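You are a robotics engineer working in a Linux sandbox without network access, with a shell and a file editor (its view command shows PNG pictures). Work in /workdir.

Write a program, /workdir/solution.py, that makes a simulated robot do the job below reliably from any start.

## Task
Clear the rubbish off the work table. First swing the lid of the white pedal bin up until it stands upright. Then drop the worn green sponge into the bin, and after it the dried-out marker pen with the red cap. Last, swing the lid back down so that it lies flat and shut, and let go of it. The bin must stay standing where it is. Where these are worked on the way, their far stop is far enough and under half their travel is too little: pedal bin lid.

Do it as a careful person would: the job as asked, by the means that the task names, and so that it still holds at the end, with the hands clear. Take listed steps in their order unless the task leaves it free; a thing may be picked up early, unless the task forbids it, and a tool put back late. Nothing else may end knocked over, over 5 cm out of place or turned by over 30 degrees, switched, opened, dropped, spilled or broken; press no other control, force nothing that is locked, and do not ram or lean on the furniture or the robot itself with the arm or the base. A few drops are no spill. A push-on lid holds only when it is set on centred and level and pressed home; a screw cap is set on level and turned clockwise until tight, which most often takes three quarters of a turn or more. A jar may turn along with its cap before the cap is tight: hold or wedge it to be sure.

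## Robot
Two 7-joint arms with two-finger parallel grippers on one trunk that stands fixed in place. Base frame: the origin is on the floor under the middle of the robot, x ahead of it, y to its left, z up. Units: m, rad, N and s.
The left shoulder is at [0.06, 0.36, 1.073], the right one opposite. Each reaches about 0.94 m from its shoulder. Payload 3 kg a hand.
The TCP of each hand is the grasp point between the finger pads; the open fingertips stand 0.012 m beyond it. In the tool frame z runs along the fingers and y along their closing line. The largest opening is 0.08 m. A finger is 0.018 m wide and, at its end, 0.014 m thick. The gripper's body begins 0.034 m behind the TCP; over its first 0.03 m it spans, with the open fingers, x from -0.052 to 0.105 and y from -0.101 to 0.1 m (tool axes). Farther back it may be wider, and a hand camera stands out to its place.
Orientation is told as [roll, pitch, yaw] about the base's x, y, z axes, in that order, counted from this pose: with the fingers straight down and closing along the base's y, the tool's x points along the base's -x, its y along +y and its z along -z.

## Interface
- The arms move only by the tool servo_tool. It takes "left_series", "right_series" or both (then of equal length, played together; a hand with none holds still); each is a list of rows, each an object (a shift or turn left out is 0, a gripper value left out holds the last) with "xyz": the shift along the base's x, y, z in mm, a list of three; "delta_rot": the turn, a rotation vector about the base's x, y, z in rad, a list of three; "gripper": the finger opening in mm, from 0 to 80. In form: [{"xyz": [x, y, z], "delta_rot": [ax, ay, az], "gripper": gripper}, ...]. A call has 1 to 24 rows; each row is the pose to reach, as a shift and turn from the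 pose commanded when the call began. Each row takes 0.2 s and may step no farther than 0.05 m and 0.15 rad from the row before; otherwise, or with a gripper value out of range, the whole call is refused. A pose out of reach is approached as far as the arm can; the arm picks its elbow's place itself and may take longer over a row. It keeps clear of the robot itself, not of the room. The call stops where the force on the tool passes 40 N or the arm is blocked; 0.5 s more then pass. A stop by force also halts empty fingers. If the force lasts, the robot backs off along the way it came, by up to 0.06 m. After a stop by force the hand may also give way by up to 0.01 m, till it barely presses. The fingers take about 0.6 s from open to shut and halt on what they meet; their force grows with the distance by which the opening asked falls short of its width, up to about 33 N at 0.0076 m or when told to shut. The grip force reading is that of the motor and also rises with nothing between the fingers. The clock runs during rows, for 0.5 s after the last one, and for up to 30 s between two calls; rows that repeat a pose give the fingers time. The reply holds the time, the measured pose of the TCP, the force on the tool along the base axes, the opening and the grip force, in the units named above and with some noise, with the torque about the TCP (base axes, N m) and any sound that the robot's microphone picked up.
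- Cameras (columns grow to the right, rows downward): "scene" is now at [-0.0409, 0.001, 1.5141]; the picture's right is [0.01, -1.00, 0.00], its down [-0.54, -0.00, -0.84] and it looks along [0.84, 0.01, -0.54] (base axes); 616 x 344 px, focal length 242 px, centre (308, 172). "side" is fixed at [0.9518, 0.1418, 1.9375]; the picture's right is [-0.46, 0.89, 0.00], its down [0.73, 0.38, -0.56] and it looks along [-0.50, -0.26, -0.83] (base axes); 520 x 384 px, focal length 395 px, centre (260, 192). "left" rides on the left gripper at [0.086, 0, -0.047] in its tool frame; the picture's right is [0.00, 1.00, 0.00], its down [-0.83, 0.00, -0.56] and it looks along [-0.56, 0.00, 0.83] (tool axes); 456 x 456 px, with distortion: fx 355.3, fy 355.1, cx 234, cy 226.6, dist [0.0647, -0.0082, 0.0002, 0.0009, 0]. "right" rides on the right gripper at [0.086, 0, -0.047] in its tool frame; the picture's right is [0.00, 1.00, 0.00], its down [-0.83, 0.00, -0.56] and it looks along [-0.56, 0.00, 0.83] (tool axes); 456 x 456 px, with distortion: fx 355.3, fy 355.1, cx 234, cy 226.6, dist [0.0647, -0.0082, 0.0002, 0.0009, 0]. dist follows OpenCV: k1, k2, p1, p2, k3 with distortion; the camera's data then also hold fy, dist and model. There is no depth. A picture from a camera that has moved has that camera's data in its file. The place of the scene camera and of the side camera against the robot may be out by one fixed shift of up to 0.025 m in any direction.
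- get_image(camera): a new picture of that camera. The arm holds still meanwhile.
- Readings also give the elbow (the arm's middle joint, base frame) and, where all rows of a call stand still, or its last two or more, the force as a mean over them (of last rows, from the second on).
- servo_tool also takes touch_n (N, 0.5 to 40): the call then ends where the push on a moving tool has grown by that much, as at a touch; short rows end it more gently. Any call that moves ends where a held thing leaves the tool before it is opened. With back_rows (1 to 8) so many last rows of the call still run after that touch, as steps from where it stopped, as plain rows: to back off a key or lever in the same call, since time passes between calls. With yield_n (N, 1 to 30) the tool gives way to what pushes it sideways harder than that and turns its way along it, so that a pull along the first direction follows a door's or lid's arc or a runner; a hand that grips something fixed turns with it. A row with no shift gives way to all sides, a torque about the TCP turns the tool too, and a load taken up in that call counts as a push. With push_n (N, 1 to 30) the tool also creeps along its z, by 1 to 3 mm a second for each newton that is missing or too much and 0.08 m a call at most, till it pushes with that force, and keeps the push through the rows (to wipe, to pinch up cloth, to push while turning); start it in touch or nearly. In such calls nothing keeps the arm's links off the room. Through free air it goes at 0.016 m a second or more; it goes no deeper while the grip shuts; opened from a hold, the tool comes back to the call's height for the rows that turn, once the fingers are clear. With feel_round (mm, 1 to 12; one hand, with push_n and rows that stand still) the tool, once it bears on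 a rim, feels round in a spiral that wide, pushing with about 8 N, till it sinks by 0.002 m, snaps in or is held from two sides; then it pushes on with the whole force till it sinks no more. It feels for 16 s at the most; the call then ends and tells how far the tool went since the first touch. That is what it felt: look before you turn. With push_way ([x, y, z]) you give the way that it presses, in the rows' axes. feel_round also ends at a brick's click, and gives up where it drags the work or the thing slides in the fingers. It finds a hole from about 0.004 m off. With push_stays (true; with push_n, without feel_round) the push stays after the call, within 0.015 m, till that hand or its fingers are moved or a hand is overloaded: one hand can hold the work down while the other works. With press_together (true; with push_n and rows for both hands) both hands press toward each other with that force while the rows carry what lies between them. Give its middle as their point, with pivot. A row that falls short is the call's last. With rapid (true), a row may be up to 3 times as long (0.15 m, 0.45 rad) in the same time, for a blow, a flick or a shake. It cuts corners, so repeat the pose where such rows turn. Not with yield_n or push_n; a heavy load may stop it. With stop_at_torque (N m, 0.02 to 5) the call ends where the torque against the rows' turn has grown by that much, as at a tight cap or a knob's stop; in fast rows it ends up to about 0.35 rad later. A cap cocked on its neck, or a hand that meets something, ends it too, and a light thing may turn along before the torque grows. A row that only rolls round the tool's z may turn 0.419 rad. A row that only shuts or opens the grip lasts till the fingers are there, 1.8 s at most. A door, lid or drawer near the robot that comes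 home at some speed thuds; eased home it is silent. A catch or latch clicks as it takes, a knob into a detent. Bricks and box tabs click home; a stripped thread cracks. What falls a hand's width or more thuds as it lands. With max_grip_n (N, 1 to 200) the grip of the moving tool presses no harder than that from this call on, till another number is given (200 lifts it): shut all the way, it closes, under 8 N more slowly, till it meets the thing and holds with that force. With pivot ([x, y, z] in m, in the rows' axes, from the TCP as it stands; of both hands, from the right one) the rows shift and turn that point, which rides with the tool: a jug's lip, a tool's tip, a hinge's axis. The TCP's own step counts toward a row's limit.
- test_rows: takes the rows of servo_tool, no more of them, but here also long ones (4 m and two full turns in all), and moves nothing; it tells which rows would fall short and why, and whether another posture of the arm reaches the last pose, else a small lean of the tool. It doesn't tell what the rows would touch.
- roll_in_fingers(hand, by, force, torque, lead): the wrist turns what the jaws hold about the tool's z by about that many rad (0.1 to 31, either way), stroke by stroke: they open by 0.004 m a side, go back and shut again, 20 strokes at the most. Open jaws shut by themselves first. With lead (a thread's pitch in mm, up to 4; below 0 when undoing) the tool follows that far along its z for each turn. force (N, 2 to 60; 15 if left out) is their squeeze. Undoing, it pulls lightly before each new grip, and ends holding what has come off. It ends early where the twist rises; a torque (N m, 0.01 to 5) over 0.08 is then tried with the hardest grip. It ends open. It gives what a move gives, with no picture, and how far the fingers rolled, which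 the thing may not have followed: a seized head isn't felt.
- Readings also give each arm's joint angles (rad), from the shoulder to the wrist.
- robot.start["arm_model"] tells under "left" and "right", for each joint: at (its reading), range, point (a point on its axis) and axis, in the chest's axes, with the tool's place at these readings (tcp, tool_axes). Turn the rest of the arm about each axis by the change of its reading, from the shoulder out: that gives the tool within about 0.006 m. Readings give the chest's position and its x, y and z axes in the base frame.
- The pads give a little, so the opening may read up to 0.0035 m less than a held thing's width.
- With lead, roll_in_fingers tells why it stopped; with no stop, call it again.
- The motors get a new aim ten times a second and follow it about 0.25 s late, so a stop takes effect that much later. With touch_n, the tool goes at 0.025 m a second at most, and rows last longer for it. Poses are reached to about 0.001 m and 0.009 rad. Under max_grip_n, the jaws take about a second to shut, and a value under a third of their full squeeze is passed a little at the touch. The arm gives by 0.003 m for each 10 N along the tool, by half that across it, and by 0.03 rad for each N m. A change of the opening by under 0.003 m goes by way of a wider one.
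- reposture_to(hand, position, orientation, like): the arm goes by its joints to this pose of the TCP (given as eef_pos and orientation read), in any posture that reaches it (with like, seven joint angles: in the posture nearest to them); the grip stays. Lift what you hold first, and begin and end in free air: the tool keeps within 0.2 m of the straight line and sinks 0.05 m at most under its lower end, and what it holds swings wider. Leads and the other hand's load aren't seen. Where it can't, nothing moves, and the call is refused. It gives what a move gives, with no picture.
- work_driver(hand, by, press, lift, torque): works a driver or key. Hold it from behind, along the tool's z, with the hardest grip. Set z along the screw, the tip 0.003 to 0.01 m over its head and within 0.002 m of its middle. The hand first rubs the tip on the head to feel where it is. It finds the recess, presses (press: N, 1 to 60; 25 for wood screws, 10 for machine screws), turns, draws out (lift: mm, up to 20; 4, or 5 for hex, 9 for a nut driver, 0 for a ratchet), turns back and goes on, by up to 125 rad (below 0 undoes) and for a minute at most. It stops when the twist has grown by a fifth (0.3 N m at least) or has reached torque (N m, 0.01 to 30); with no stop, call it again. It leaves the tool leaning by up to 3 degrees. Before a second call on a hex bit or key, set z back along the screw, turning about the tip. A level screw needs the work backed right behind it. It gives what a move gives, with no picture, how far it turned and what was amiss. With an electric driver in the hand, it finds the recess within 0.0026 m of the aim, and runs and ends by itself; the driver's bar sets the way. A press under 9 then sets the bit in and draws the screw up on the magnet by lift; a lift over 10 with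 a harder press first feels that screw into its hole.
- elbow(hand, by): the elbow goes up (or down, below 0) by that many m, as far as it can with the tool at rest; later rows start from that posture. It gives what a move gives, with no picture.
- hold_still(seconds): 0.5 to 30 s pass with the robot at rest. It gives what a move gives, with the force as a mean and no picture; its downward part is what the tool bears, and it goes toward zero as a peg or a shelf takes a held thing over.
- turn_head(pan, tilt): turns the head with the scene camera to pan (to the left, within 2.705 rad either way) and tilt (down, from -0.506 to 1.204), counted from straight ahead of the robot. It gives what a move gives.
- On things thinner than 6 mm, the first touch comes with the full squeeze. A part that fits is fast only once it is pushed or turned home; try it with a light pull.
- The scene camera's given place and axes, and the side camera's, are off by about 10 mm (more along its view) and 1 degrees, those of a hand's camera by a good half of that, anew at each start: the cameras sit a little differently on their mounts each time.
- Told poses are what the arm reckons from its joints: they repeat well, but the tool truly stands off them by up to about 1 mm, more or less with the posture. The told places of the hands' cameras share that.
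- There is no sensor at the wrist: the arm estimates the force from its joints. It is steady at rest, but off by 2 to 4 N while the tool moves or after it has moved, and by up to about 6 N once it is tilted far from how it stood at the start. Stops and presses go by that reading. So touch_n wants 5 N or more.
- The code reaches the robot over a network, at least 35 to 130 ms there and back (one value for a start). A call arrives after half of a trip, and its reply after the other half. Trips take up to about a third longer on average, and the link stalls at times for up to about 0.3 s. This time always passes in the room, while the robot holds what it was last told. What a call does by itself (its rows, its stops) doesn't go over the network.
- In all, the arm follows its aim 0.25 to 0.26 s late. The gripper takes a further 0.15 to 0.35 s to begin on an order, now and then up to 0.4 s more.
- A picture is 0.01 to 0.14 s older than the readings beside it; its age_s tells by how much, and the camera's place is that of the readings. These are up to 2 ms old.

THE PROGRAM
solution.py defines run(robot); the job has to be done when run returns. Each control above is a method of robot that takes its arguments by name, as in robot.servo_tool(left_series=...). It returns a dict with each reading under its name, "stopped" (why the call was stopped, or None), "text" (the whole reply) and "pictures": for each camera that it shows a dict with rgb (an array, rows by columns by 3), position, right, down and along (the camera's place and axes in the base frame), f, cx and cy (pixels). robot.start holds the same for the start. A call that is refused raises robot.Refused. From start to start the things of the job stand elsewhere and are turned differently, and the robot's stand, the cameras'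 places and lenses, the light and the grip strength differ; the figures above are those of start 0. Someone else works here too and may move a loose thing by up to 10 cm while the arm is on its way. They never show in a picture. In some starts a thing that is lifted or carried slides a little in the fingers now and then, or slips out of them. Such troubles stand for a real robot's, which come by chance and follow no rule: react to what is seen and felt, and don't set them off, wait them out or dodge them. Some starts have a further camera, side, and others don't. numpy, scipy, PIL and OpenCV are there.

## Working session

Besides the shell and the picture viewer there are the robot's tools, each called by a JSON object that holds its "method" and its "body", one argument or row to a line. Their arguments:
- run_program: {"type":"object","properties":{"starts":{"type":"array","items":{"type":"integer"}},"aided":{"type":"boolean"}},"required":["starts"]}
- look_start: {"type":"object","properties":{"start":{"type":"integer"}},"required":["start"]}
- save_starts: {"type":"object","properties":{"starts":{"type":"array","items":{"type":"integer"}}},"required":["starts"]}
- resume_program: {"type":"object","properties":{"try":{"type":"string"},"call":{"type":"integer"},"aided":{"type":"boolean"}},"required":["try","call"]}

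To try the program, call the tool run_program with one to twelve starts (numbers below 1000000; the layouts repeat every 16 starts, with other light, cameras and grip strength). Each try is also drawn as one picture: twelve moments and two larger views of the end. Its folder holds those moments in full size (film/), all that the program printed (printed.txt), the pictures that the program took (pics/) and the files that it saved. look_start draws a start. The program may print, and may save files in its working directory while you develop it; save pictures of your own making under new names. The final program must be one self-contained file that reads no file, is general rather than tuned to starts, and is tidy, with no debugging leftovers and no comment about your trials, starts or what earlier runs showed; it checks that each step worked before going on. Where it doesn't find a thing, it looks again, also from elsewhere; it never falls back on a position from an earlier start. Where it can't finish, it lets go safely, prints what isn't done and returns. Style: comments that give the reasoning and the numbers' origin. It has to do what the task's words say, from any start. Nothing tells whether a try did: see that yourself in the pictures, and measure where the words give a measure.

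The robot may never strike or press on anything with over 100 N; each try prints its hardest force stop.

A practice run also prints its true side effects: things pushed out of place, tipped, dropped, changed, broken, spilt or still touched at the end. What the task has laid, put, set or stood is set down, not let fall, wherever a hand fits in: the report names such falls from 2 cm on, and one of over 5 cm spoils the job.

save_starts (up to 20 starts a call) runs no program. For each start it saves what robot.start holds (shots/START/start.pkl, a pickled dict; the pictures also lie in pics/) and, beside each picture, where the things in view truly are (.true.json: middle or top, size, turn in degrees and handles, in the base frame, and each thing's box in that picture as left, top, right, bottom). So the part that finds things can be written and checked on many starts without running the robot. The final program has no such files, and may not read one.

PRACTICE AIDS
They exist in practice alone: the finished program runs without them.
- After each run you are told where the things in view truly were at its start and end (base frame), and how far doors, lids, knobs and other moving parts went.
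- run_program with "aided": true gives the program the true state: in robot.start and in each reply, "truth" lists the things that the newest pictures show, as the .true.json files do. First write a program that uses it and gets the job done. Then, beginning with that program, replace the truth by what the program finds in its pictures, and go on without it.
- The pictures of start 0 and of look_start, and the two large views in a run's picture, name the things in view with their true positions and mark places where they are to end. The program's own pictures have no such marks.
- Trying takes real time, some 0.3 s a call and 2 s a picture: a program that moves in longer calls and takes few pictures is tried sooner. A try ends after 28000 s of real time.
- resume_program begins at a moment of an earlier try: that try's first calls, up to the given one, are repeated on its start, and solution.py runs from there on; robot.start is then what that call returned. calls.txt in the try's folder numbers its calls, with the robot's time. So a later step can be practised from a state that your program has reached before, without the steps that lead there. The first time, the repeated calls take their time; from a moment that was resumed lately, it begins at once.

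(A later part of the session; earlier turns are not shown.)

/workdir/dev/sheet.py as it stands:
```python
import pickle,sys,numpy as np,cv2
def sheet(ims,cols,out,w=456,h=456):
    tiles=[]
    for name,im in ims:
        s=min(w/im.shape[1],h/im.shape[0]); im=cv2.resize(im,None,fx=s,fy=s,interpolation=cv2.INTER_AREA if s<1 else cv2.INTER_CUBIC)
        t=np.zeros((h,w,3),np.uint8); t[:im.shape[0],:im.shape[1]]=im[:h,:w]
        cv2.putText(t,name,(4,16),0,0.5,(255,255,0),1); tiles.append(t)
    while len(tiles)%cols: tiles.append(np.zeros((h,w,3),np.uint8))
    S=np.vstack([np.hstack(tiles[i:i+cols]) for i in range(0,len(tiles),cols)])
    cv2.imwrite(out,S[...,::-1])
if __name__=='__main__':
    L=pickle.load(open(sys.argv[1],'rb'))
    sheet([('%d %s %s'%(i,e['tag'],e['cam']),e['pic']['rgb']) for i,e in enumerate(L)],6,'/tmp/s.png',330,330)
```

```bash
cd /workdir && cat dev/p2b_items.py dev/p3_arm.py
```

```text
def stands_there(view, bin_, lid):
    """Whether half of the rings' 80 points show an edge within 4 mm of where it should be."""
    points, pixels, across = bin_edges(view, bin_, lid)
    return np.sum(edge_misses(view, bin_.place(points), pixels, across) < 0.004) >= 40


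def lies_flat(view, bin_):
    """Whether a close view shows the tab within 3 mm of its place with the lid shut."""
    points = bin_.place(TAB_EDGE)
    pixels, across, seen = edge_near(view, points, -UP)
    return np.mean(seen & (edge_misses(view, points, pixels, across) < 0.003)) > 0.5


def mouth_is_dark(view, bin_):
    """The bin is black inside, while its lid is at least as bright as its wall."""
    mouth = view.sample(view.grey, bin_.mouth + 0.07 * heading(np.arange(0, 360, 15) * DEGREE))
    wall = view.sample(view.grey, bin_.foot + WALL_RADIUS * near_side(view, bin_.foot[None], 9)[0]
                       + 0.25 * UP)
    return np.median(mouth) < 0.65 * np.median(wall)


# ---------------------------------------------------------------------------- seeing the rubbish

CELL = 0.002    # of the map of the table
MAP_X, MAP_Y = np.arange(0.25, 0.95, CELL), np.arange(-0.95, 0.95, CELL)   # all that is in reach


def is_green(view):
    """Green's lead over the other colours is about 0.3 on the sponge, and 0 on grey or teal."""
    red, green, blue = np.moveaxis(cv2.GaussianBlur(view.rgb, (0, 0), 1.2), 2, 0)
    return (green - np.maximum(red, blue)) / (green + 10) > 0.14


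def redness(view):
    """0.5 or more on the pen's cap, up to 0.35 on red-brown tiles, under 0 on yellow wood."""
    red, green, blue = np.moveaxis(cv2.GaussianBlur(view.rgb, (0, 0), 0.8), 2, 0)
    return (red - green - np.abs(green - blue)) / (red + 10)


def is_red(view):
    return redness(view) > 0.35


def patches(view, mask, heights):
    """The places that a mask covers at all these heights, as (middle, length, width, yaw).

    Asking for a block's underside as well as its top leaves out the sides that the view shows.
    """
    covered = np.all([view.sample(mask, grid(MAP_X, MAP_Y, [height]), 0) > 0.5
                      for height in heights], axis=0).reshape(len(MAP_X), -1)
    covered = cv2.morphologyEx(covered.astype(np.uint8), cv2.MORPH_CLOSE, np.ones((3, 3)))
    for outline in cv2.findContours(covered, cv2.RETR_EXTERNAL, cv2.CHAIN_APPROX_SIMPLE)[0]:
        column, row = cv2.boxPoints(cv2.minAreaRect(outline)).T
        corners = np.column_stack([MAP_X[0] + CELL * row, MAP_Y[0] + CELL * column,
                                   np.full(4, np.mean(heights))])
        short, long = sorted(corners[1:3] - corners[:2], key=np.linalg.norm)
        yield (corners.mean(0), np.linalg.norm(long) + CELL, np.linalg.norm(short) + CELL,
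               bearing(long))


def find_sponge(view, table):
    """Middle and yaw of the green patch that is nearest to the sponge's size, or None."""
    found = [(abs(length - 0.09) + abs(width - 0.06), middle, yaw) for middle, length, width, yaw
             in patches(view, is_green(view), (table + 0.002, table + 0.028))
             # Wide limits, since it may be partly hidden or have landed on its side.
             if 0.05 < length < 0.12 and 0.02 < width < 0.085]
    return min(found, key=lambda option: option[0])[1:] if found else None


def find_marker(view, table):
    """Middle and yaw of a red cap that is followed by a white barrel and a red plug, or None."""
    red = redness(view)
    white, reddish = view.paleness() * ramp(red, 0.25, 0.1), ramp(red, -0.1, 0.4)
    # A low limit keeps a cap in glare whole; a high one parts it from the floor behind it.
    caps = [(middle, yaw) for limit in (0.3, 0.4, 0.5)
            for middle, length, width, yaw in patches(view, red > limit, [table + 0.009])
            if 0.030 < length < 0.065 and 0.008 < width < 0.035]
    best, found = 1.2, None     # out of 2
    for cap, rough_yaw in caps:
        # The cap alone gives the direction only roughly, and not which end the barrel is at.
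        yaws = rough_yaw + grid((0, 180), np.arange(-24, 25)).sum(1) * DEGREE
        ahead, aside = heading(yaws)[:, None], heading(yaws + np.pi / 2)[:, None]

        def along(image, distances):
            spots = grid(distances, (-0.004, 0, 0.004))
            values = view.sample(image, cap + spots[:, :1] * ahead + spots[:, 1:] * aside, 0)
            return values.reshape(len(yaws), len(distances), 3).mean(2)

        # From the cap's middle, the barrel runs from 25 to 102 mm and the plug on to 111 mm.
        barrel = along(white, np.linspace(0.035, 0.092, 10)).mean(1)
        plug = along(reddish, (0.101, 0.106, 0.111)).max(1)
        scores = gaussian_filter1d(barrel + np.minimum(plug, barrel), 2)
        if scores.max() > best:
            best, yaw = scores.max(), yaws[scores.argmax()]
            found = cap + 0.0435 * heading(yaw), yaw
    return found


def area_inside(view, mask, bin_):
    """The area that a mask covers on the bin's floor, in a view from above its mouth."""
    spots = grid(*[np.arange(-0.12, 0.12, CELL)] * 2, [0.02])
    spots = spots[np.hypot(spots[:, 0], spots[:, 1]) < 0.12]
    return view.sample(mask, bin_.foot + spots, 0).sum() * CELL ** 2

# ---------------------------------------------------------------------------- arm model

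IMPOSSIBLE = 100    # the cost from which a route must not be taken


@dataclass
class Pose:
    """A place on a route, and how the stretch that leads to it is travelled."""
    point: np.ndarray
    axes: np.ndarray
    pace: float = 0.035     # m a row; the robot allows 0.05
    lid: float = None       # the lid's angle, where the fingers have it or are about to


def ball_row(first, last, radius, count):
    return [(*point, radius) for point in np.linspace(first, last, count)]


# Balls (x, y, z, radius in the tool frame) that cover the hand, matched to pictures of it:
# a flat body, the plug and cable above it, a block on its back, the camera and the wrist.
HAND_BALLS = np.array(
    ball_row((0, -0.083, -0.054), (0, 0.083, -0.054), 0.023, 7)
    + ball_row((0, -0.081, -0.083), (0, 0.081, -0.083), 0.025, 7)
    + ball_row((0, -0.065, -0.120), (0, 0.065, -0.120), 0.030, 4)
    + ball_row((-0.036, 0, -0.055), (-0.036, 0, -0.075), 0.022, 2)
    + ball_row((0.050, 0, -0.088), (0.097, 0, -0.064), 0.026, 2)
    + ball_row((0, 0, -0.125), (0, 0, -0.230), 0.050, 4))
# The forearm's balls: back from the wrist, out to the side on which it bulges, radius.
FOREARM_BALLS = np.array([(0, 0, 0.056), (0, 0.045, 0.056), (0, 0.082, 0.050),
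                          (0.06, 0.085, 0.042), (0.12, 0.075, 0.040), (0.18, 0.04, 0.055),
                          (0.24, 0, 0.062), (0.31, 0, 0.062), (0.38, 0, 0.110)])


def finger_balls(opening):
    return [ball for side in (1, -1)
            for ball in ball_row((0, side * (opening / 2 + 0.007), 0.004),
                                 (0, side * (opening / 2 + 0.015), -0.024), 0.012, 3)]


def place_balls(balls, tcp, tool_axes):
    """Centres and radii of balls that ride on the tool, for many poses of it."""
    balls = np.asarray(balls)
    return tcp[:, None] + balls[:, :3] @ np.swapaxes(tool_axes, 1, 2), balls[:, 3]


class Arm:
    """Kinematics of one arm, for many sets of joint angles at a time."""

    def __init__(self, start, hand):
        model = start["arm_model"][hand]
        chest = np.array(start["chest position"])
        chest_axes = np.array(start["chest axes"])
        self.zero = np.array(model["at"])
        self.low, self.high = np.array(model["range"]).T
        self.joint_axes = np.array([unit(axis) for axis in model["axis"]]) @ chest_axes
        self.joint_points = chest + np.array(model["point"]) @ chest_axes
        self.tcp = chest + np.array(model["tcp"]) @ chest_axes
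        self.tool_axes = Rotation.from_matrix((model["tool_axes"] @ chest_axes).T).as_matrix()
        self.shoulder = self.joint_points[1]
        self.side = np.sign(self.shoulder[1])   # the arms are mirror images

    def forward(self, joints):
        """TCP, tool axes, and each joint's axis and point."""
        rotation = np.tile(np.eye(3), (len(joints), 1, 1))
        shift = np.zeros((len(joints), 3))
        axes, points = [], []
        for axis, point, angle in zip(self.joint_axes, self.joint_points, (joints - self.zero).T):
            axes.append(rotation @ axis)
            points.append(rotation @ point + shift)
            rotation = rotation @ turn(np.outer(angle, axis))
            shift = points[-1] - rotation @ point
        return (rotation @ self.tcp + shift, rotation @ self.tool_axes,
                np.stack(axes, 1), np.stack(points, 1))

    def step(self, joints, point, tool_axes):
        """Reach a nearby pose with the least joint motion, as the robot's servo does."""
        for _ in range(2):
            tcp, now, axes, points = self.forward(joints)
            miss = np.hstack([point - tcp, turn_between(now, tool_axes)])
            rates = np.concatenate([np.cross(axes, tcp[:, None] - points), axes], 2)
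            gram = np.swapaxes(rates, 1, 2) @ rates + 1e-5 * np.eye(6)
            change = (rates @ np.linalg.solve(gram, miss[..., None]))[..., 0]
            joints = np.clip(joints + np.clip(change, -0.3, 0.3), self.low, self.high)
        return joints

    def forearm(self, joints):
        """TCP, and the centres and radii of the balls that cover the forearm."""
        tcp, _, axes, points = self.forward(joints)
        wrist = points[:, 5]
        back = axes[:, 4] * np.sign(np.sum(axes[:, 4] * (points[:, 3] - wrist), 1))[:, None]
        forearm_axes = np.stack([back, -self.side * axes[:, 5]], 1)
        return tcp, wrist[:, None] + FOREARM_BALLS[:, :2] @ forearm_axes, FOREARM_BALLS[:, 2]


def gap_to_bin(centres, radii, bin_, lid):
    return (bin_.distance(centres, lid) - radii).min(-1)


def gap_to_both(centres, radii, bin_, lid):
    """Least gap to the bin or the table. The table's height is the surer, by some 10 mm."""
    to_table = (centres[..., 2] - radii).min(-1) - bin_.foot[2]
    return np.minimum(gap_to_bin(centres, radii, bin_, lid), to_table + 0.010)


def tightness(gap):
    """Cost of a gap: none from 45 mm on. Under 10 mm, the models' errors could close it."""
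    return np.where(gap < 0.010, IMPOSSIBLE + 100 * (0.010 - gap),
                    3 * np.clip(1 - gap / 0.045, 0, 1) ** 2)


def rehearse(arm, joints, routes, bin_, lid, tip_balls):
    """Each route's effort, and its hardship by its least gaps and reserve of joint range.

    All routes have the same number of poses. The tip balls cover the fingers and their load.
    They are only kept off the bin, since they have to come close to the table.
    """
    def margins(joints, point, axes, lid):
        tcp, *forearm = arm.forearm(joints)
        # The elbow counts as spent 0.4 rad before its stop: there the arm is stretched.
        free = np.minimum(joints - arm.low - [0, 0, 0, 0.4, 0, 0, 0], arm.high - joints).min(1)
        return np.array([
            gap_to_both(*forearm, bin_, lid),
            gap_to_both(*place_balls(HAND_BALLS, point, axes), bin_, lid),
            # The fingers are slim and their place is known well, so they may come 10 mm nearer.
            gap_to_bin(*place_balls(tip_balls, point, axes), bin_, lid) + 0.010,
            np.where(np.linalg.norm(tcp - point, axis=1) < 0.004, free, -1)])

    joints = np.tile(joints, (len(routes), 1))
    point, axes = arm.forward(joints)[:2]
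    # An arm that is in a tight spot already may leave it, as long as it gets no tighter.
    grace = np.maximum([[0.012], [0.012], [0.012], [0.1]] - margins(joints, point, axes, lid), 0)
    least = np.full(grace.shape, np.inf)
    effort = np.zeros(len(routes))
    for poses in zip(*routes):
        shift = np.array([pose.point for pose in poses]) - point
        spin = turn_between(axes, np.array([pose.axes for pose in poses]))
        distance, angle = np.linalg.norm(shift, axis=1), np.linalg.norm(spin, axis=1)
        effort += 0.5 * distance + 0.15 * angle
        at_lid = poses[0].lid is not None
        lid = poses[0].lid if at_lid else lid
        count = int(max(distance.max() / 0.03, angle.max() / 0.12)) + 1
        for _ in range(count):
            point, axes = point + shift / count, turn(spin / count) @ axes
            joints = arm.step(joints, point, axes)
            now = margins(joints, point, axes, lid) + grace
            if at_lid:  # there, the cradle has set the place of hand and fingers
                now[1:3] = np.inf
            least = np.minimum(least, now)
    strain = np.where(least[3] < 0.08, IMPOSSIBLE, 2 * np.clip(1 - least[3] / 0.4, 0, 1) ** 2)
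    return effort, tightness(least[:3]).sum(0) + strain


def ways_between(start, end, bin_):
    """Ways from one pose to another, as (cost, two poses in between), the plainest first."""
    def via(pose, height, away=0.0, axes=None):
        point = pose.point + away * heading(bearing(pose.point - bin_.foot))
        point[2] = max(point[2], height)
        return Pose(point, pose.axes if axes is None else axes)

    def plumb(pose):
        return turn(bearing(-pose.axes[:, 0]) * UP) @ FINGERS_DOWN

    def step_back(pose, height):    # only a pose beside the bin has to get away from it
        return 0.09 if pose.point[2] < height - 0.1 else 0.0

    spin = turn_between(start.axes, end.axes)
    thirds = [Pose(start.point + part * (end.point - start.point), turn(part * spin) @ start.axes)
              for part in (1 / 3, 2 / 3)]
    level = max(start.point[2], end.point[2])
    over_rim = max(level, bin_.mouth[2] + 0.12)
    over_lid = bin_.hinge[2] + BIN_RADIUS + TAB_REACH + 0.05
    # That high, the arm reaches the bin only with the fingers leaning away from the robot.
    leaning = turn([0, -0.45, 0])
    in_front = Pose(np.append(bin_.foot[:2] - [BIN_RADIUS + 0.13, 0], level), thirds[1].axes)
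    return [
        (0.0, thirds),
        (0.1, [via(start, level), via(end, level)]),
        (0.2, [via(start, over_rim), via(end, over_rim)]),
        (0.3, [via(pose, over_rim, step_back(pose, over_rim)) for pose in (start, end)]),
        (0.3, [via(pose, over_rim, step_back(pose, over_rim), plumb(pose))
               for pose in (start, end)]),
        (0.7, [via(pose, over_lid, 0.0, leaning @ plumb(pose)) for pose in (start, end)]),
        (0.7, [via(pose, over_lid, step_back(pose, over_rim), leaning @ plumb(pose))
               for pose in (start, end)]),
        # Last, because it leads over the floor.
        (2.0, [via(start, level, step_back(start, level)), in_front]),
        (2.0, [in_front, via(end, level, step_back(end, level))]),
    ]


def best_route(arm, joints, goals, bin_, lid, tip_balls):
    """The cheapest route to one of the goals, as (cost, route).

    Goals are (cost, poses). While even the best route is tight, its two poses in between are
    varied at random, upward only, since unmodelled things stand on the table.
    """
    here = Pose(*(value[0] for value in arm.forward(joints[None])[:2]))
    options = [(cost + way_cost, way + poses) for cost, poses in goals
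               for way_cost, way in ways_between(here, poses[0], bin_)]
    random = np.random.default_rng(0)

    def varied(pose):
        shift = random.normal(0, 0.03, 3)
        shift[2] = abs(shift[2])
        return Pose(pose.point + shift, turn(random.normal(0, 0.25, 3)) @ pose.axes)

    for _ in range(4):
        costs, routes = zip(*options)
        effort, hardship = rehearse(arm, joints, routes, bin_, lid, tip_balls)
        totals = effort + hardship + costs
        order = np.argsort(totals)
        best = totals[order[0]], routes[order[0]]
        if hardship[order[0]] < 1:
            break
        kept = [options[i] for i in order[:30]]
        options = kept + [(cost + 0.3, [varied(route[0]), varied(route[1])] + route[2:])
                          for cost, route in kept for _ in range(10)]
    return best
```

```bash
cd /workdir && cat dev/p4_poses.py dev/p5_robot.py
```

```text
# ---------------------------------------------------------------------------- poses

@dataclass
class Cradle:
    """A way to keep the lid's tab loosely between the fingers.

    A hand that turned with the lid all the way would run out of joint range. So it slants
    against the lid: down onto it when shut, and up from under it when upright.
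    """
    cost: float
    flip: int           # the side of the tab on which the camera is
    skew: float         # degrees by which the fingers come from one side
    slants: tuple       # degrees, with the lid shut and upright
    opening: float      # leaves the lid 9 mm of play at the steeper slant

    def pose(self, bin_, lid, back=0.0, pace=0.015):
        slant = np.interp(lid, [0, UPRIGHT], self.slants) * DEGREE
        along = np.array([-np.cos(slant), 0, -np.sin(slant)])    # in the lid's axes
        across = np.array([-np.sin(slant), 0, np.cos(slant)])
        # The tab stands 23 mm out from the wall, so at first only 15 mm of it go between the
        # fingers. Once the wall is out of the way, they reach in under the lid itself.
        depth = np.interp(lid, [3 * DEGREE, 15 * DEGREE], [0.015, 0.030])
        # The lower finger bears the lid: at the tab's edge while it slants down, else with
        # its tip, under the lid's body, which is 4 mm lower. It keeps 4 mm below that.
        lower = min(0, (depth * np.sin(slant) - 0.004) / np.cos(slant)) - 0.004
        # Skewed fingers take the tab 15 mm off its middle, or its corner would meet the palm,
        # and their leading corner goes no deeper than a square tip would.
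        aside = np.sin(self.skew * DEGREE)
        tips = ([TAB_REACH, -0.035 * aside, 0] + (depth - abs(aside) * FINGER_WIDTH / 2) * along
                + (lower + self.opening / 2) * across)
        along = np.cos(self.skew * DEGREE) * along + [0, aside, 0]
        tcp = tips - (FINGERTIP + back) * along
        axes = np.column_stack([np.cross(self.flip * across, along), self.flip * across, along])
        return Pose(bin_.on_lid(tcp, lid), bin_.lid_axes(lid) @ axes, pace, lid)

    def swing(self, bin_, first, last):
        """Poses: before the tab, at it, along the arc, at the arc's end, and back from it."""
        # Chords of 5 degrees stay within 0.3 mm of the arc. The last one is taken at 6 mm a
        # second, so that the lid comes home without a thud.
        return ([replace(self.pose(bin_, first, back=0.06, pace=0.035), lid=None),
                 self.pose(bin_, first, pace=0.01)]
                + [self.pose(bin_, lid) for lid in np.linspace(first, last, 20)[1:-1]]
                + [self.pose(bin_, last, pace=0.0012), self.pose(bin_, last, 0.06, pace=0.01)])


CRADLES = [Cradle(cost + abs(skew) / 30, flip, skew, slants, opening)
           for flip in (1, -1) for skew in (0, 25, -25) for cost, slants, opening
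           in ((0.0, (25, -35), 0.038), (0.1, (30, -45), 0.048), (0.6, (35, -48), 0.051))]


@dataclass
class Kind:
    """A kind of rubbish, and the grips that hold it."""
    name: str
    find: Callable      # its middle and yaw in a view of the table
    colour: Callable    # a mask of the colour that tells it
    coloured: float     # the least area of that colour which counts as a sight of it
    size: tuple         # length, width, height as it lies
    held: tuple         # range of the opening while it is held
    force: float        # N
    skews: tuple        # degrees by which the closing line may be off square
    rolls: tuple        # degrees by which one finger may stand higher than the other
    shifts: tuple       # of the grip along the thing
    offsets: tuple      # of the open hand across it; the closing fingers take that up


@dataclass
class Item:
    kind: Kind
    centre: np.ndarray
    yaw: float          # bearing of its long side

    def lies_like(self, other):
        """The open fingers clear the sponge by 10 mm a side; these limits use up half of it."""
        return (np.linalg.norm(self.centre - other.centre) < 0.005
                and abs(np.sin(self.yaw - other.yaw)) < np.sin(4 * DEGREE))


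SPONGE = Kind("sponge", find_sponge, is_green, coloured=0.03 ** 2,
              size=(0.09, 0.06, 0.03), held=(0.008, 0.068), force=12,
              skews=(0, 12, -12), rolls=(0, 8, -8), shifts=(0, 0.02, -0.02), offsets=(0,))
MARKER = Kind("marker pen", find_marker, is_red, coloured=0.01 ** 2,
              size=(0.135, 0.018, 0.018), held=(0.009, 0.032), force=30,
              skews=(0, 15, -15, 30, -30), rolls=(0,), shifts=(0, 0.02, -0.02, 0.04, -0.04),
              offsets=(0, 0.016, -0.016))


def grips(item, bin_, lid):
    """The best poses to grip an item from above, as (cost, pose).

    Square, upright and in the middle is best. Near the bin the wide hand needs to lean, skew
    or shift instead.
    """
    kind = item.kind
    flip, skew, lean, roll, shift, offset = grid(
        (0, 180), kind.skews, (0, 15, -15, 30, -30, 45, -45), kind.rolls, kind.shifts,
        kind.offsets).T
    angles = np.column_stack([item.yaw + (flip + skew) * DEGREE, lean * DEGREE, roll * DEGREE])
    axes = Rotation.from_euler("ZYX", angles).as_matrix() @ FINGERS_DOWN
    points = (item.centre + np.outer(shift, heading(item.yaw))
              + np.outer(offset, heading(item.yaw + np.pi / 2)))
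    # The lowest corner of the open fingertips stays 3 mm over the table.
    corner = [FINGER_WIDTH / 2, FULL_OPENING / 2 + FINGER_THICKNESS, FINGERTIP]
    rise = bin_.foot[2] + 0.003 + np.abs(axes[:, 2]) @ corner - points[:, 2]
    points += (rise / axes[:, 2, 2])[:, None] * axes[:, :, 2]
    cost = ((skew / 25) ** 2 + (lean / 45) ** 2 + (roll / 10) ** 2 + (shift / 0.045) ** 2
            + (offset / 0.025) ** 2)
    total = cost + tightness(gap_to_both(*place_balls(HAND_BALLS, points, axes), bin_, lid))
    return [(cost[i], Pose(points[i], axes[i], pace=0.01))
            for i in np.argsort(total)[:40] if total[i] < IMPOSSIBLE]


def backed_off(pose, distance):
    """The pose that far back along the fingers."""
    return Pose(pose.point - distance * pose.axes[:, 2], pose.axes)


def drops(bin_, centre_in_tool):
    """Poses that hold an item over the middle of the bin and then just above its rim."""
    options = []
    for yaw, lean in grid(np.arange(-150, 181, 30), (0, 20)) * DEGREE:
        axes = turn([0, -lean, 0]) @ turn(yaw * UP) @ FINGERS_DOWN
        low = Pose(bin_.mouth + 0.05 * UP - axes @ centre_in_tool, axes, pace=0.02)
        options.append((lean, [Pose(low.point + 0.05 * UP, axes), low]))
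    return options



def camera_at(position, yaw, tilt=0.0):
    """The pose that puts the hand's camera there, looking down and ahead along this yaw.

    With the fingers down the camera looks 34 degrees ahead; the tilt lowers its gaze.
    """
    axes = turn(yaw * UP) @ turn([0, tilt, 0]) @ FINGERS_DOWN
    return Pose(position - axes @ CAMERA_IN_TOOL, axes)


def lookout(bin_, yaw, distance):
    """A pose that looks at the bin along this yaw; from 0.27 m it just fills the picture."""
    return camera_at(bin_.mouth + 0.19 * UP - distance * heading(yaw), yaw)


def peeks(bin_):
    """Poses from which the hand's camera sees the whole of the bin's floor."""
    return [(0.0, [camera_at(bin_.mouth + 0.15 * UP - 0.05 * heading(yaw), yaw, 15 * DEGREE)])
            for yaw in np.arange(-150, 181, 30) * DEGREE]

# ---------------------------------------------------------------------------- moving

class Driver:
    """Moves the arms along poses and keeps the newest readings."""

    def __init__(self, robot):
        self.robot = robot
        self.readings = robot.start

    def pose(self, hand):
        rotation = Rotation.from_euler("xyz", self.readings[f"{hand}_orientation"]).as_matrix()
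        return Pose(np.array(self.readings[f"{hand}_eef_pos"]), rotation @ FINGERS_DOWN)

    def joints(self, hand):
        return np.array(self.readings[f"{hand}_joint angles"])

    def opening(self, hand):
        return self.readings[f"{hand}_opening"]

    def order(self, control, **arguments):
        try:
            self.readings = getattr(self.robot, control)(**arguments)
        except self.robot.Refused as refusal:
            raise Trouble(f"{control} was refused: {refusal}") from refusal
        if self.readings["stopped"]:
            raise Trouble(f"{control} was stopped: {self.readings['stopped']}")

    def send(self, hand, rows, **options):
        self.order("servo_tool", **{f"{hand}_series": rows}, **options)

    def reposture(self, hand, joints):
        """Keep the tool's pose, but take the posture that is nearest to these joint angles."""
        self.order("reposture_to", hand=hand, position=self.readings[f"{hand}_eef_pos"],
                   orientation=self.readings[f"{hand}_orientation"], like=joints.tolist())

    def set_fingers(self, hand, opening, **options):
        # Six rows and the pause after them give the fingers 1.7 s, enough for a slow start.
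        self.send(hand, [{"gripper": 1000 * opening}] * 6, **options)

    def glide(self, hand, poses, **options):
        """Pass through the poses without halting at them, and make sure of the last one."""
        steps, last = [], self.pose(hand)
        for pose in poses:
            shift, spin = pose.point - last.point, turn_between(last.axes, pose.axes)
            count = int(max(np.linalg.norm(shift) / pose.pace, np.linalg.norm(spin) / 0.11)) + 1
            steps += [(last.point + part * shift, turn(part * spin) @ last.axes)
                      for part in np.arange(1, count + 1) / count]
            last = pose
        for first in range(0, len(steps), MAX_ROWS):
            now = self.pose(hand)
            self.send(hand, [{"xyz": (1000 * (point - now.point)).tolist(),
                              "delta_rot": turn_between(now.axes, axes).tolist()}
                             for point, axes in steps[first:first + MAX_ROWS]], **options)
        now = self.pose(hand)
        # Six times the accuracy that the data sheet promises.
        if (np.linalg.norm(now.point - last.point) > 0.006
                or np.linalg.norm(turn_between(now.axes, last.axes)) > 0.054):
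            raise Trouble(f"the {hand} hand fell short of its goal")

    def travel(self, hand, poses):
        """Halt at each pose, so that the lagging arm cuts none of the rehearsed corners."""
        for pose in poses:
            self.glide(hand, [pose])
```

```bash
cd /workdir && cat dev/p6_job.py dev/dbg.py
```

```text
# ---------------------------------------------------------------------------- the job

# The resting posture of either arm: elbow up and fingers down, some 0.28 m ahead of the
# shoulder and 0.2 m above it. From there the hand's camera overlooks its half of the table.
HOME_JOINTS = np.array([-0.24, -0.81, 0.0, 2.26, 0.0, 1.69, -0.24])
HOVER = 0.10    # from there an item is seen whole, and the fingertips are well above it
ATTEMPTS = 5    # for each step


class Job:
    def __init__(self, robot):
        self.robot = robot
        self.driver = Driver(robot)
        self.arms = {hand: Arm(robot.start, hand) for hand in HANDS}
        self.mounts = {camera: np.zeros(6) for camera in ("scene", *HANDS)}
        self.bin = None
        self.sightings = []     # of the bin where it stands now; empty until it is surveyed
        self.lid = 0.0
        self.carrier = None     # the hand that last took up the item at hand

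    # ---- looking and moving

    def look(self, camera):
        picture = self.robot.get_image(camera=camera)["pictures"][camera]
        return View(camera, picture, self.mounts[camera])

    def plan(self, hands, goals, load=()):
        """The hand and the route that reach one of the goals best."""
        options = []
        for hand in hands:
            tips = finger_balls(self.driver.opening(hand)) + list(load)
            options.append((*best_route(self.arms[hand], self.driver.joints(hand), goals,
                                        self.bin, self.lid, tips), hand))
        cost, route, hand = min(options, key=lambda option: option[0])
        if cost >= IMPOSSIBLE:
            raise Trouble("there is no safe route")
        return hand, route

    def go(self, hand, goals, load=()):
        self.driver.travel(hand, self.plan([hand], goals, load)[1])

    def go_home(self, hand):
        tcp, axes = (value[0] for value in self.arms[hand].forward(HOME_JOINTS[None])[:2])
        if np.linalg.norm(self.driver.pose(hand).point - tcp) > 0.02:
            self.go(hand, [(0.0, [Pose(tcp, axes)])])
        # Every round trip leaves the elbow further out, which would use up the joints' range.
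        if np.abs(self.driver.joints(hand) - HOME_JOINTS).max() > 0.3:
            self.driver.reposture(hand, HOME_JOINTS)

    def views_round_bin(self, hand, distance, sides):
        """Views from lookouts at these degrees off the line from the shoulder to the bin."""
        arm = self.arms[hand]
        for degrees in sides:
            yaw = bearing(self.bin.foot - arm.shoulder) + arm.side * degrees * DEGREE
            try:
                route = self.plan([hand], [(0.0, [lookout(self.bin, yaw, distance)])])[1]
            except Trouble:
                continue    # the other lookouts have to do
            self.driver.travel(hand, route)
            yield self.look(hand)

    # ---- the bin

    def glimpse_bin(self):
        """Find the bin with the head's camera, which is good to some 30 mm."""
        for pan in (0.0, 0.5, -0.5):
            self.driver.order("turn_head", pan=pan, tilt=0.7)
            view = self.look("scene")
            # Search all that is in reach, on a table of any usual height.
            foot, _ = spot_bin(view, self.lid, np.array([0.62, 0, 0.72]), (0.24, 0.6, 0.15), 0.015)
            foot, score = spot_bin(view, self.lid, foot, (0.04, 0.04, 0.04), 0.005)
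            if score > 0.4:
                rough = Bin(foot, self.bin.facing if self.bin else np.pi)
                self.bin, _ = fit_bin([(view, bin_edges(view, rough, self.lid))], rough)
                return view
        raise Trouble("the bin is not to be seen")

    def survey_bin(self):
        """Measure the bin from three sides with each hand, which shows up the mounts' errors."""
        for mount in self.mounts.values():
            mount[:] = 0
        views = [self.glimpse_bin()]
        for hand in HANDS:
            self.go_home(hand)
        for hand in HANDS:
            views += self.views_round_bin(hand, 0.27, (-55, 0, 55))
            self.go_home(hand)
        spots = [(view, *spot_bin(view, self.lid, self.bin.foot, (0.06, 0.06, 0.06), 0.005))
                 for view in views]
        spots = [(view, foot) for view, foot, score in spots if score > 0.35]
        if len(spots) < 4:
            raise Trouble("too few views show the bin")
        facing = self.bin.facing
        if self.lid == 0:
            facings = np.arange(0, 360, 2) * DEGREE
            scores = [sum(front_score(view, Bin(foot, facing)) for view, foot in spots)
                      for facing in facings]
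            if max(scores) < 0.15:
                raise Trouble("the lid's tab is not to be seen")
            facing = facings[np.argmax(scores)]
        self.refit([(view, bin_edges(view, Bin(foot, facing), self.lid)) for view, foot in spots],
                   Bin(spots[-1][1], facing))

    def refit(self, sightings, guess):
        self.bin, agreement = fit_bin(sightings, guess)
        self.sightings = sightings if agreement > 0.8 else []
        if not self.sightings:
            raise Trouble("the views of the bin disagree")

    def check_bin(self):
        """See how the lid stands, and survey the bin unless it is known to be where it was.

        The lid's weight lets it rest only shut or upright, so an open mouth means upright.
        """
        if self.sightings:
            view = self.look("scene")
            self.lid = UPRIGHT if mouth_is_dark(view, self.bin) else 0.0
            if stands_there(view, self.bin, self.lid):
                return
        self.survey_bin()

    # ---- the lid

    def swing_lid(self, goal):
        self.check_bin()
        if self.lid == goal:
            return
        swings = [(cradle.cost, cradle.swing(self.bin, self.lid, goal)) for cradle in CRADLES]
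        hand, route = self.plan(HANDS, swings)
        cradle = next(cradle for cradle, (_, poses) in zip(CRADLES, swings)
                      if poses[-1] is route[-1])
        self.driver.travel(hand, route[:3])
        if self.lid == 0:
            self.measure_tab(hand)
        self.lead_tab(hand, cradle, cradle.swing(self.bin, self.lid, goal))
        self.lid = goal
        flat = goal == 0 and lies_flat(self.look(hand), self.bin)
        self.check_lid(hand)
        if self.lid != goal or (goal == 0 and not flat):
            raise Trouble("the lid did not follow")

    def measure_tab(self, hand):
        """Add a level view of the tab. It settles the heights, which views from above don't."""
        view = self.look(hand)
        edges = bin_edges(view, self.bin, 0)
        if len(edges[0]) < 10:
            self.sightings = []
            raise Trouble("the tab is not where it was")
        self.refit(self.sightings + [(view, edges)], self.bin)

    def lead_tab(self, hand, cradle, poses):
        """Slip the wide open fingers round the tab, narrow them, lead it along and let go."""
        before, *arc, after = poses
        try:
            self.driver.travel(hand, [before, arc[0]])
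            self.driver.set_fingers(hand, cradle.opening)
            self.driver.glide(hand, arc[1:-1])
            self.driver.glide(hand, arc[-1:])
        except Trouble:
            # Letting go halfway would slam the lid, so it is first led back.
            here = self.driver.pose(hand).point
            reached = np.argmin([np.linalg.norm(pose.point - here) for pose in arc])
            self.driver.glide(hand, [replace(pose, pace=0.01) for pose in arc[reached::-1]])
            self.driver.set_fingers(hand, FULL_OPENING)
            self.driver.glide(hand, [before])
            raise
        self.driver.set_fingers(hand, FULL_OPENING)
        self.driver.glide(hand, [after])

    def check_lid(self, hand):
        self.go_home(hand)
        self.check_bin()

    # ---- the rubbish

    def table_views(self):
        """Views of the table from the resting hands, and then from round the bin."""
        for hand in HANDS:
            yield self.look(hand)
        for hand in HANDS:
            yield from self.views_round_bin(hand, 0.38, (-75, -35, 40))
            self.go_home(hand)

    def find(self, kind, view):
        found = kind.find(view, self.bin.foot[2])
        return Item(kind, *found) if found else None

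    def search(self, kind):
        for view in self.table_views():
            item = self.find(kind, view)
            if item:
                return item
        return None

    def sees_inside(self, hand, kind):
        self.go(hand, peeks(self.bin))
        view = self.look(hand)
        self.go_home(hand)
        return area_inside(view, kind.colour(view), self.bin) > kind.coloured

    def holds(self, hand, kind):
        return kind.held[0] < self.driver.opening(hand) < kind.held[1]

    def hover_over(self, item):
        """Bring a hand over the item, until a look from there confirms where it lies."""
        hands = HANDS
        for hand in hands:
            self.go_home(hand)
        for _ in range(6):
            goals = [(cost, [backed_off(grip, HOVER), grip])
                     for cost, grip in grips(item, self.bin, self.lid)]
            if not goals:
                raise Trouble(f"the {item.kind.name} lies too close to the bin")
            hand, route = self.plan(hands, goals)
            hands = [hand]
            self.driver.travel(hand, route[:-1])
            seen = self.find(item.kind, self.look(hand))
            if seen is None:
                raise Trouble(f"the {item.kind.name} is no longer there")
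            if seen.lies_like(item):
                return hand, replace(route[-1], point=route[-1].point + seen.centre - item.centre), seen
            item = seen
        raise Trouble(f"the {item.kind.name} does not lie still")

    def lower(self, hand, grip):
        """Go down to a grip. A touch in the last 15 mm is the table or a squashed sponge."""
        try:
            self.driver.glide(hand, [grip], touch_n=15)
        except Trouble:
            if np.linalg.norm(self.driver.pose(hand).point - grip.point) > 0.015:
                self.driver.glide(hand, [backed_off(grip, HOVER)])
                raise

    def throw_away(self, kind):
        self.swing_lid(UPRIGHT)
        # It may have slipped out of the fingers right into the bin.
        if self.carrier and self.sees_inside(self.carrier, kind):
            self.carrier = None
            return
        item = self.search(kind)
        if item is None:
            raise Trouble(f"the {kind.name} is not to be seen")
        hand, grip, item = self.hover_over(item)
        self.lower(hand, grip)
        self.carrier = hand
        self.carry(hand, grip, item)
        # Should it lie hidden in the bin, it is enough that it is nowhere on the table.
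        if not self.sees_inside(hand, kind) and self.search(kind):
            raise Trouble(f"the {kind.name} missed the bin")
        self.carrier = None

    def carry(self, hand, grip, item):
        kind, hover = item.kind, replace(backed_off(grip, HOVER), pace=0.02)
        # The closing fingers bring the item's middle onto their own middle plane.
        centre = (item.centre - grip.point) @ grip.axes * [1, 0, 1]
        length, width, _ = kind.size
        half = heading(item.yaw) @ grip.axes * (length - width) / 2
        load = ball_row(centre - half, centre + half, 0.75 * width, 6)
        self.driver.set_fingers(hand, 0, max_grip_n=kind.force)
        if not self.holds(hand, kind):
            self.driver.set_fingers(hand, FULL_OPENING)
            self.driver.glide(hand, [hover])
            raise Trouble(f"the fingers missed the {kind.name}")
        try:
            self.driver.glide(hand, [hover])
            for pose in self.plan([hand], drops(self.bin, centre), load)[1]:
                self.driver.glide(hand, [pose])
                if not self.holds(hand, kind):
                    raise Trouble(f"the {kind.name} slipped out")
        except Trouble:
            self.driver.order("hold_still", seconds=1.0)    # empty fingers shut meanwhile
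            if self.holds(hand, kind):
                self.go(hand, [(0.0, [hover])], load)
                self.lower(hand, grip)
                self.driver.set_fingers(hand, FULL_OPENING)
                self.driver.glide(hand, [hover])
            raise
        self.driver.set_fingers(hand, FULL_OPENING)

    def withdraw(self):
        """Open the hands and take them home, as far as that is possible."""
        for hand in HANDS if self.bin else ():
            try:
                if self.driver.opening(hand) < FULL_OPENING - 0.004:
                    self.driver.set_fingers(hand, FULL_OPENING)
                self.go_home(hand)
            except Trouble as trouble:
                print(f"The {hand} hand could not withdraw: {trouble}.")


def run(robot):
    job = Job(robot)
    steps = [("open the lid", job.swing_lid, UPRIGHT),
             ("drop the sponge into the bin", job.throw_away, SPONGE),
             ("drop the marker pen into the bin", job.throw_away, MARKER),
             ("shut the lid", job.swing_lid, 0.0)]
    for number, (name, step, argument) in enumerate(steps):
        for _ in range(ATTEMPTS):
            try:
                step(argument)
                break
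            except Trouble as trouble:
                print(f"Trying to {name}: {trouble}.")
                job.withdraw()
        else:
            print("Not done:", "; ".join(name for name, _, _ in steps[number:]))
            return
    print("Done: the sponge and the marker pen are in the bin, and its lid is shut.")


import pickle as _pickle
class _Rec:
    def __init__(s,robot): s._r=robot; s.start=robot.start; s.Refused=robot.Refused; s.log=[('start',{},robot.start)]; s.t=0
    def __getattr__(s,n):
        def f(**k):
            r=getattr(s._r,n)(**k); s.log.append((n,k,r)); s.t=r.get('t',s.t)
            h=[l for l in r['text'].split('\n') if 'heard' in l]
            if h or r['stopped']: print('   [%d t=%.0f]'%(len(s.log)-1,s.t),n,h,r['stopped'])
            return r
        return f
def _wrap(o,n,show=lambda a,r:r):
    g=getattr(o,n) if not isinstance(o,dict) else o[n]
    def f(*a,**k):
        r=g(*a,**k); print('  [%d t=%.0f] %s'%(len(_R.log)-1,_R.t,n),show(a,r)); return r
    if isinstance(o,dict): o[n]=f
    else: setattr(o,n,f)
np.set_printoptions(precision=4,suppress=True,linewidth=200)
G=globals()
_wrap(G,'fit_bin',lambda a,r:(r[0].foot,round(np.degrees(r[0].facing),1),round(r[1],2)))
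_wrap(G,'best_route',lambda a,r:'side %d cost %.2f n%d top %.2f'%(a[0].side,r[0],len(a[2]),max(p.point[2] for p in r[1])) if len(a[2])>1 or r[0]>1.5 else '')
for _n in ('stands_there','lies_flat','mouth_is_dark','area_inside'): _wrap(G,_n)
_wrap(Job,'find',lambda a,r:(a[1].name,a[2].camera,r and (r.centre,round(np.degrees(r.yaw)))))
_wrap(Job,'lead_tab',lambda a,r:a[1:3])
_wrap(Job,'holds',lambda a,r:(r,a[0].driver.opening(a[1])))
_run=run
def run(robot):
    global _R
    _R=_Rec(robot)
    try: _run(_R)
    finally: _pickle.dump(_R.log,open('calls.pkl','wb'))
```

```bash
cd /workdir && cat dev/v0.py && cat dev/cmp.py && ls runs runs/008_start2 runs/008_start2/pics | head -100
```

```text
import pickle,json,glob,time,sys
exec(''.join(open(f'/workdir/dev/{f}.py').read() for f in ('p1_head','p2_vision','p2b_items','p3_arm','p4_poses')))
np.set_printoptions(precision=3,suppress=True,linewidth=200)
sys.path.insert(0,'/workdir/dev')
from sheet import sheet
def things(s):
    T={}
    for f in glob.glob(f'shots/{s}/pics/*.true.json'):
        for t in json.load(open(f))['things']: T[t['name']]=t
    return T
def tbin(T):
    l=T['pedal bin lid']; return Bin(np.array([*T['pedal bin']['centre'][:2],.7]),float(bearing(np.array(l['axis']))+np.pi/2))
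def tsponge(T):
    c=np.array(T['sponge']['corners']); e=max([c[1]-c[0],c[2]-c[1]],key=lambda v:np.hypot(*v[:2])); return np.array(T['sponge']['centre']),float(bearing(e))
def tmarker(T): return np.array(T['marker pen']['centre']),np.radians(T['marker pen']['yaw'])
RUNS=['004_start0','004_start2','004_start8','004_start15','005_start0']
def log(r): return pickle.load(open(f'runs/{r}/log.pkl','rb'))
import pickle,sys
exec(''.join(open(f'dev/{f}.py').read() for f in ('p1_head','p3_arm','p4_poses','p5_robot')))
np.set_printoptions(precision=2,suppress=True,linewidth=200)
L=pickle.load(open(sys.argv[1]+'/calls.pkl','rb')); st=L[0][2]; arms={h:Arm(st,h) for h in HANDS}; last=st
thr=float(sys.argv[2]) if len(sys.argv)>2 else 0.08
for i,(n,k,r) in enumerate(L):
    if n=='servo_tool':
        h='left' if 'left_series' in k else 'right'; a=arms[h]; q=np.array([last[h+'_joint angles']]); p,R=a.forward(q)[:2]; q0=q[0]; m=9
        for row in k[h+'_series']:
            q=a.step(q,p+np.array(row.get('xyz',[0,0,0]))/1000,turn(row.get('delta_rot',[0,0,0]))@R); m=min(m,np.minimum(q-a.low,a.high-q).min())
        qa=np.array(r[h+'_joint angles'])
        extra=[l for l in r['text'].split('\n') if 'reach' in l or 'heard' in l or 'stop' in l]
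        if np.abs(qa-q[0]).max()>thr or extra: print(i,h,'from',q0,'pred',q[0],'real',qa,'m%.2f'%m,'dt %.1f rows %d'%(r['t']-last['t'],len(k[h+'_series'])),extra)
    if 'left_eef_pos' in r: last=r
runs:
002_start0
003_start0
004_start0
004_start15
004_start2
004_start8
005_start0
006_start0
007_start0
008_start0
008_start15
008_start2
008_start8

runs/008_start2:
calls.pkl
calls.txt
film
film.png
pics
printed.txt
solution.py

runs/008_start2/pics:
000_left.json
000_left.png
000_right.json
000_right.png
000_scene.json
000_scene.png
000_side.json
000_side.png
002_scene.json
002_scene.png
016_left.json
016_left.png
021_left.json
021_left.png
026_left.json
026_left.png
035_right.json
035_right.png
040_right.json
040_right.png
045_right.json
045_right.png
055_right.json
055_right.png
073_scene.json
073_scene.png
075_scene.json
075_scene.png
080_left.json
080_left.png
084_left.json
084_left.png
089_left.json
089_left.png
097_right.json
097_right.png
102_right.json
102_right.png
106_right.json
106_right.png
113_scene.json
113_scene.png
114_left.json
114_left.png
115_right.json
115_right.png
120_right.json
120_right.png
136_right.json
136_right.png
140_scene.json
140_scene.png
142_scene.json
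142_scene.png
146_left.json
146_left.png
151_left.json
151_left.png
155_left.json
155_left.png
164_right.json
164_right.png
168_right.json
168_right.png
173_right.json
173_right.png
177_left.json
177_left.png
182_left.json
182_left.png
196_left.json
196_left.png
200_scene.json
200_scene.png
202_scene.json
```

```bash
cd /workdir && grep -v "best_route $" runs/008_start2/printed.txt | cut -c1-170; cat dev/s4.py; cat dev/s6.py
```

```text
  [2 t=1] fit_bin (array([0.6184, 0.0627, 0.6753]), np.float64(180.5), np.float64(1.0))
  [42 t=50] fit_bin (array([0.5996, 0.0493, 0.6955]), np.float64(180.6), np.float64(0.99))
  [42 t=50] best_route side 1 cost 1.24 n18 top 1.33
  [42 t=50] best_route side -1 cost 0.95 n18 top 1.33
  [46 t=57] fit_bin (array([0.5996, 0.0495, 0.7014]), np.float64(180.2), np.float64(0.99))
  [54 t=78] lead_tab ('right', Cradle(cost=0.1, flip=-1, skew=0, slants=(30, -45), opening=0.048))
  [59 t=89] mouth_is_dark True
  [59 t=89] stands_there False
  [61 t=90] fit_bin (array([0.6012, 0.0624, 0.7137]), np.float64(180.2), np.float64(0.88))
  [92 t=126] fit_bin (array([0.5996, 0.0496, 0.6967]), np.float64(179.3), np.float64(0.93))
  [93 t=126] mouth_is_dark True
  [93 t=126] stands_there True
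  [94 t=126] find ('sponge', 'left', None)
  [95 t=126] find ('sponge', 'right', (array([ 0.673 , -0.1618,  0.7117]), 173))
  [95 t=126] best_route side 1 cost 102.29 n40 top 1.30
  [95 t=126] best_route side -1 cost 1.56 n40 top 1.12
  [99 t=136] find ('sponge', 'right', (array([ 0.6765, -0.1617,  0.7117]), 173))
  [101 t=144] holds (True, 0.0371)
  [102 t=146] best_route side -1 cost 3.87 n24 top 1.36
  [103 t=151] holds (True, 0.031)
  [105 t=158] holds (True, 0.0307)
  [106 t=160] holds (True, 0.0307)
  [107 t=161] holds (True, 0.0307)
   [108 t=163] servo_tool ['heard: thud'] None
  [108 t=163] best_route side -1 cost 0.08 n12 top 1.12
  [115 t=172] area_inside 0.0040077963
  [116 t=172] mouth_is_dark True
  [116 t=172] stands_there False
  [118 t=173] fit_bin (array([0.601 , 0.062 , 0.7142]), np.float64(179.3), np.float64(0.91))
  [149 t=213] fit_bin (array([0.6   , 0.0499, 0.6967]), np.float64(179.0), np.float64(0.93))
  [150 t=213] find ('marker pen', 'left', (array([0.6162, 0.3501, 0.7057]), 165))
  [150 t=213] best_route side 1 cost 0.36 n40 top 1.12
  [150 t=213] best_route side -1 cost 101.30 n40 top 1.30
  [154 t=222] find ('marker pen', 'left', (array([0.6206, 0.3516, 0.7057]), 165))
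   [155 t=227] servo_tool [] stopped in row 11 (left hand): the force on the tool passed its limit at 40 N (the readings are from after the stop); the commanded pose is n
  [156 t=230] holds (True, 0.0157)
  [157 t=231] best_route side 1 cost 0.48 n24 top 1.15
  [158 t=234] holds (True, 0.0157)
  [159 t=236] holds (True, 0.0157)
  [160 t=237] holds (True, 0.0157)
  [161 t=238] holds (True, 0.0157)
   [162 t=241] servo_tool ['heard: thud'] None
  [162 t=241] best_route side 1 cost 0.46 n12 top 1.12
  [169 t=254] area_inside 0.0009986043
  [170 t=254] mouth_is_dark True
  [170 t=254] stands_there False
  [172 t=255] fit_bin (array([0.6017, 0.0624, 0.7132]), np.float64(179.0), np.float64(0.91))
  [203 t=293] fit_bin (array([0.5996, 0.0497, 0.6966]), np.float64(178.3), np.float64(0.93))
  [203 t=293] best_route side 1 cost 0.99 n18 top 1.34
  [203 t=293] best_route side -1 cost 1.03 n18 top 1.34
  [214 t=322] lead_tab ('left', Cradle(cost=0.0, flip=1, skew=0, slants=(25, -35), opening=0.038))
  [215 t=322] lies_flat False
  [220 t=331] mouth_is_dark False
  [220 t=331] stands_there False
  [222 t=332] fit_bin (array([0.6192, 0.063 , 0.6744]), np.float64(178.8), np.float64(1.0))
  [254 t=371] fit_bin (array([0.6   , 0.0495, 0.6951]), np.float64(180.6), np.float64(0.99))
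Trying to shut the lid: the lid did not follow.
  [255 t=371] mouth_is_dark False
  [255 t=371] stands_there True
Done: the sponge and the marker pen are in the bin, and its lid is shut.
import pickle,json,glob,time,sys
src=''.join(open(f'dev/{f}.py').read() for f in ('p1_head','p3_arm','p4_poses'))
exec(src)
def truth(s):
    T={}
    for f in glob.glob(f'shots/{s}/pics/*.true.json'):
        for t in json.load(open(f))['things']: T[t['name']]=t
    l=T['pedal bin lid']; b=Bin(np.array([*T['pedal bin']['centre'][:2],.7]),float(bearing(np.array(l['handles'][0])-l['pivot'])))
    c=np.array(T['sponge']['corners']); e=[c[1]-c[0],c[2]-c[1]]; e=max(e,key=lambda v:np.hypot(*v[:2]))
    return b,Item(SPONGE,np.array(T['sponge']['centre']),float(bearing(e))),Item(MARKER,np.array(T['marker pen']['centre']),np.radians(T['marker pen']['yaw']))
def run(arm,q,route):
    q=q[None]; p,R=arm.forward(q)[:2]
    for k in route:
        w=turn_between(R,k.axes[None]); d=k.point-p
        for i in range(15):
            p,R=p+d/15,turn(w/15)@R; q=arm.step(q,p,R)
    return q[0]
def plan(arm,q,goals,b,lid,load):
    c,r=best_route(arm,q,goals,b,lid,load)
    return c,r,[i for i,(cc,g) in enumerate(goals) if g[-1] is r[-1]][0],int(100*max(r[0].point[2],r[1].point[2]))
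if __name__=='__main__':
  for s in range(16):
    st=pickle.load(open(f'shots/{s}/start.pkl','rb')); b,sp,mk=truth(s)
    arms={h:Arm(st,h) for h in HANDS}; Q={}
    for h,a in arms.items(): Q[h]=run(a,np.array(st[h+'_joint angles']),[Pose(np.array([0.34,0.43*a.side,1.27]),FINGERS_DOWN)])
    t=time.time(); out=[]
    for f,l in ((0,UPRIGHT),(UPRIGHT,0)):
      for h,a in arms.items():
        c,r,i,j=plan(a,Q[h],[(c,swing(b,f,l,fl,sl)) for c,fl,sl in SWINGS],b,f,finger_balls(TAB_GAP)); out.append('%s %.2f sw%d w%d'%(h[0],c,i,j))
    print(s,' | '.join(out),'t%.1f'%(time.time()-t))
    for it,h in ((sp,'right'),(mk,'left')):
        t=time.time(); a=arms[h]; G=grips(it,b,UPRIGHT)
        c,r,i,j=plan(a,Q[h],[(c,[backed_off(g,.1),g]) for c,g in G],b,UPRIGHT,finger_balls(.08))
        if r is None: print('   none',it.kind.name); continue
        g=r[-1]; q=run(a,Q[h],r+[r[-2]]); ct=g.axes.T@(it.centre-g.point); ct[1]=0
        load=ball_row(ct-[it.kind.size[0]/2-.01,0,0],ct+[it.kind.size[0]/2-.01,0,0],it.kind.size[1]/2,4)
        c2,r2,i2,j2=plan(a,q,drops(b,ct),b,UPRIGHT,load+finger_balls(it.kind.size[1]))
        print('    %s cost %.2f (pref %.2f) w%d'%(it.kind.name,c,G[i][0],j),'z',g.axes[:,2].round(2),'ct',ct.round(3),'| carry %.2f d%d w%d'%(c2,i2,j2),'t%.1f'%(time.time()-t))
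import sys; sys.path.insert(0,'dev')
from s4 import *
np.set_printoptions(precision=2,suppress=True,linewidth=200)
st=pickle.load(open(f'shots/0/start.pkl','rb')); arms={h:Arm(st,h) for h in HANDS}
q=np.array([-0.24,-0.81,0,2.26,0,1.69,-0.24])
rng=np.random.default_rng(1)
bins=[Bin(np.array([x,y,.7]),np.radians(f)) for x,y,f in ((.6,-.11,92),(.65,-.06,93),(.57,-.12,84),(.59,-.13,84),(.65,-.15,90),(.57,-.1,60),(.57,-.1,135),(.57,-.1,-135),(.57,-.1,-60),(.57,-.1,0),(.5,0,180),(.72,0,180))]
for b in bins:
        o=[]; t=time.time()
        for f,l in ((0,UPRIGHT),(UPRIGHT,0)):
            for h in HANDS:
                c,r,i,j=plan(arms[h],q,[(c.cost,c.swing(b,f,l)) for c in CRADLES],b,f,finger_balls(.08))
                o.append('%6.2f%s f%2d s%3d %d'%(c,h[0],CRADLES[i].flip,CRADLES[i].skew,CRADLES[i].slants[0]))
        print(b.foot[:2],'%4.0f'%np.degrees(b.facing),' | '.join(o),'t%.1f'%(time.time()-t),flush=True)
# hand clearance at the lid
b=bins[0]
for c in CRADLES:
    g=[]
    for lid in np.linspace(0,UPRIGHT,40):
        p=c.pose(b,lid); g.append(gap_to_bin(*place_balls(HAND_BALLS,p.point[None],p.axes[None]),b,lid)[0])
    print(c.flip,c.skew,c.slants,'%.3f at %d'%(min(g),np.argmin(g)))
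```

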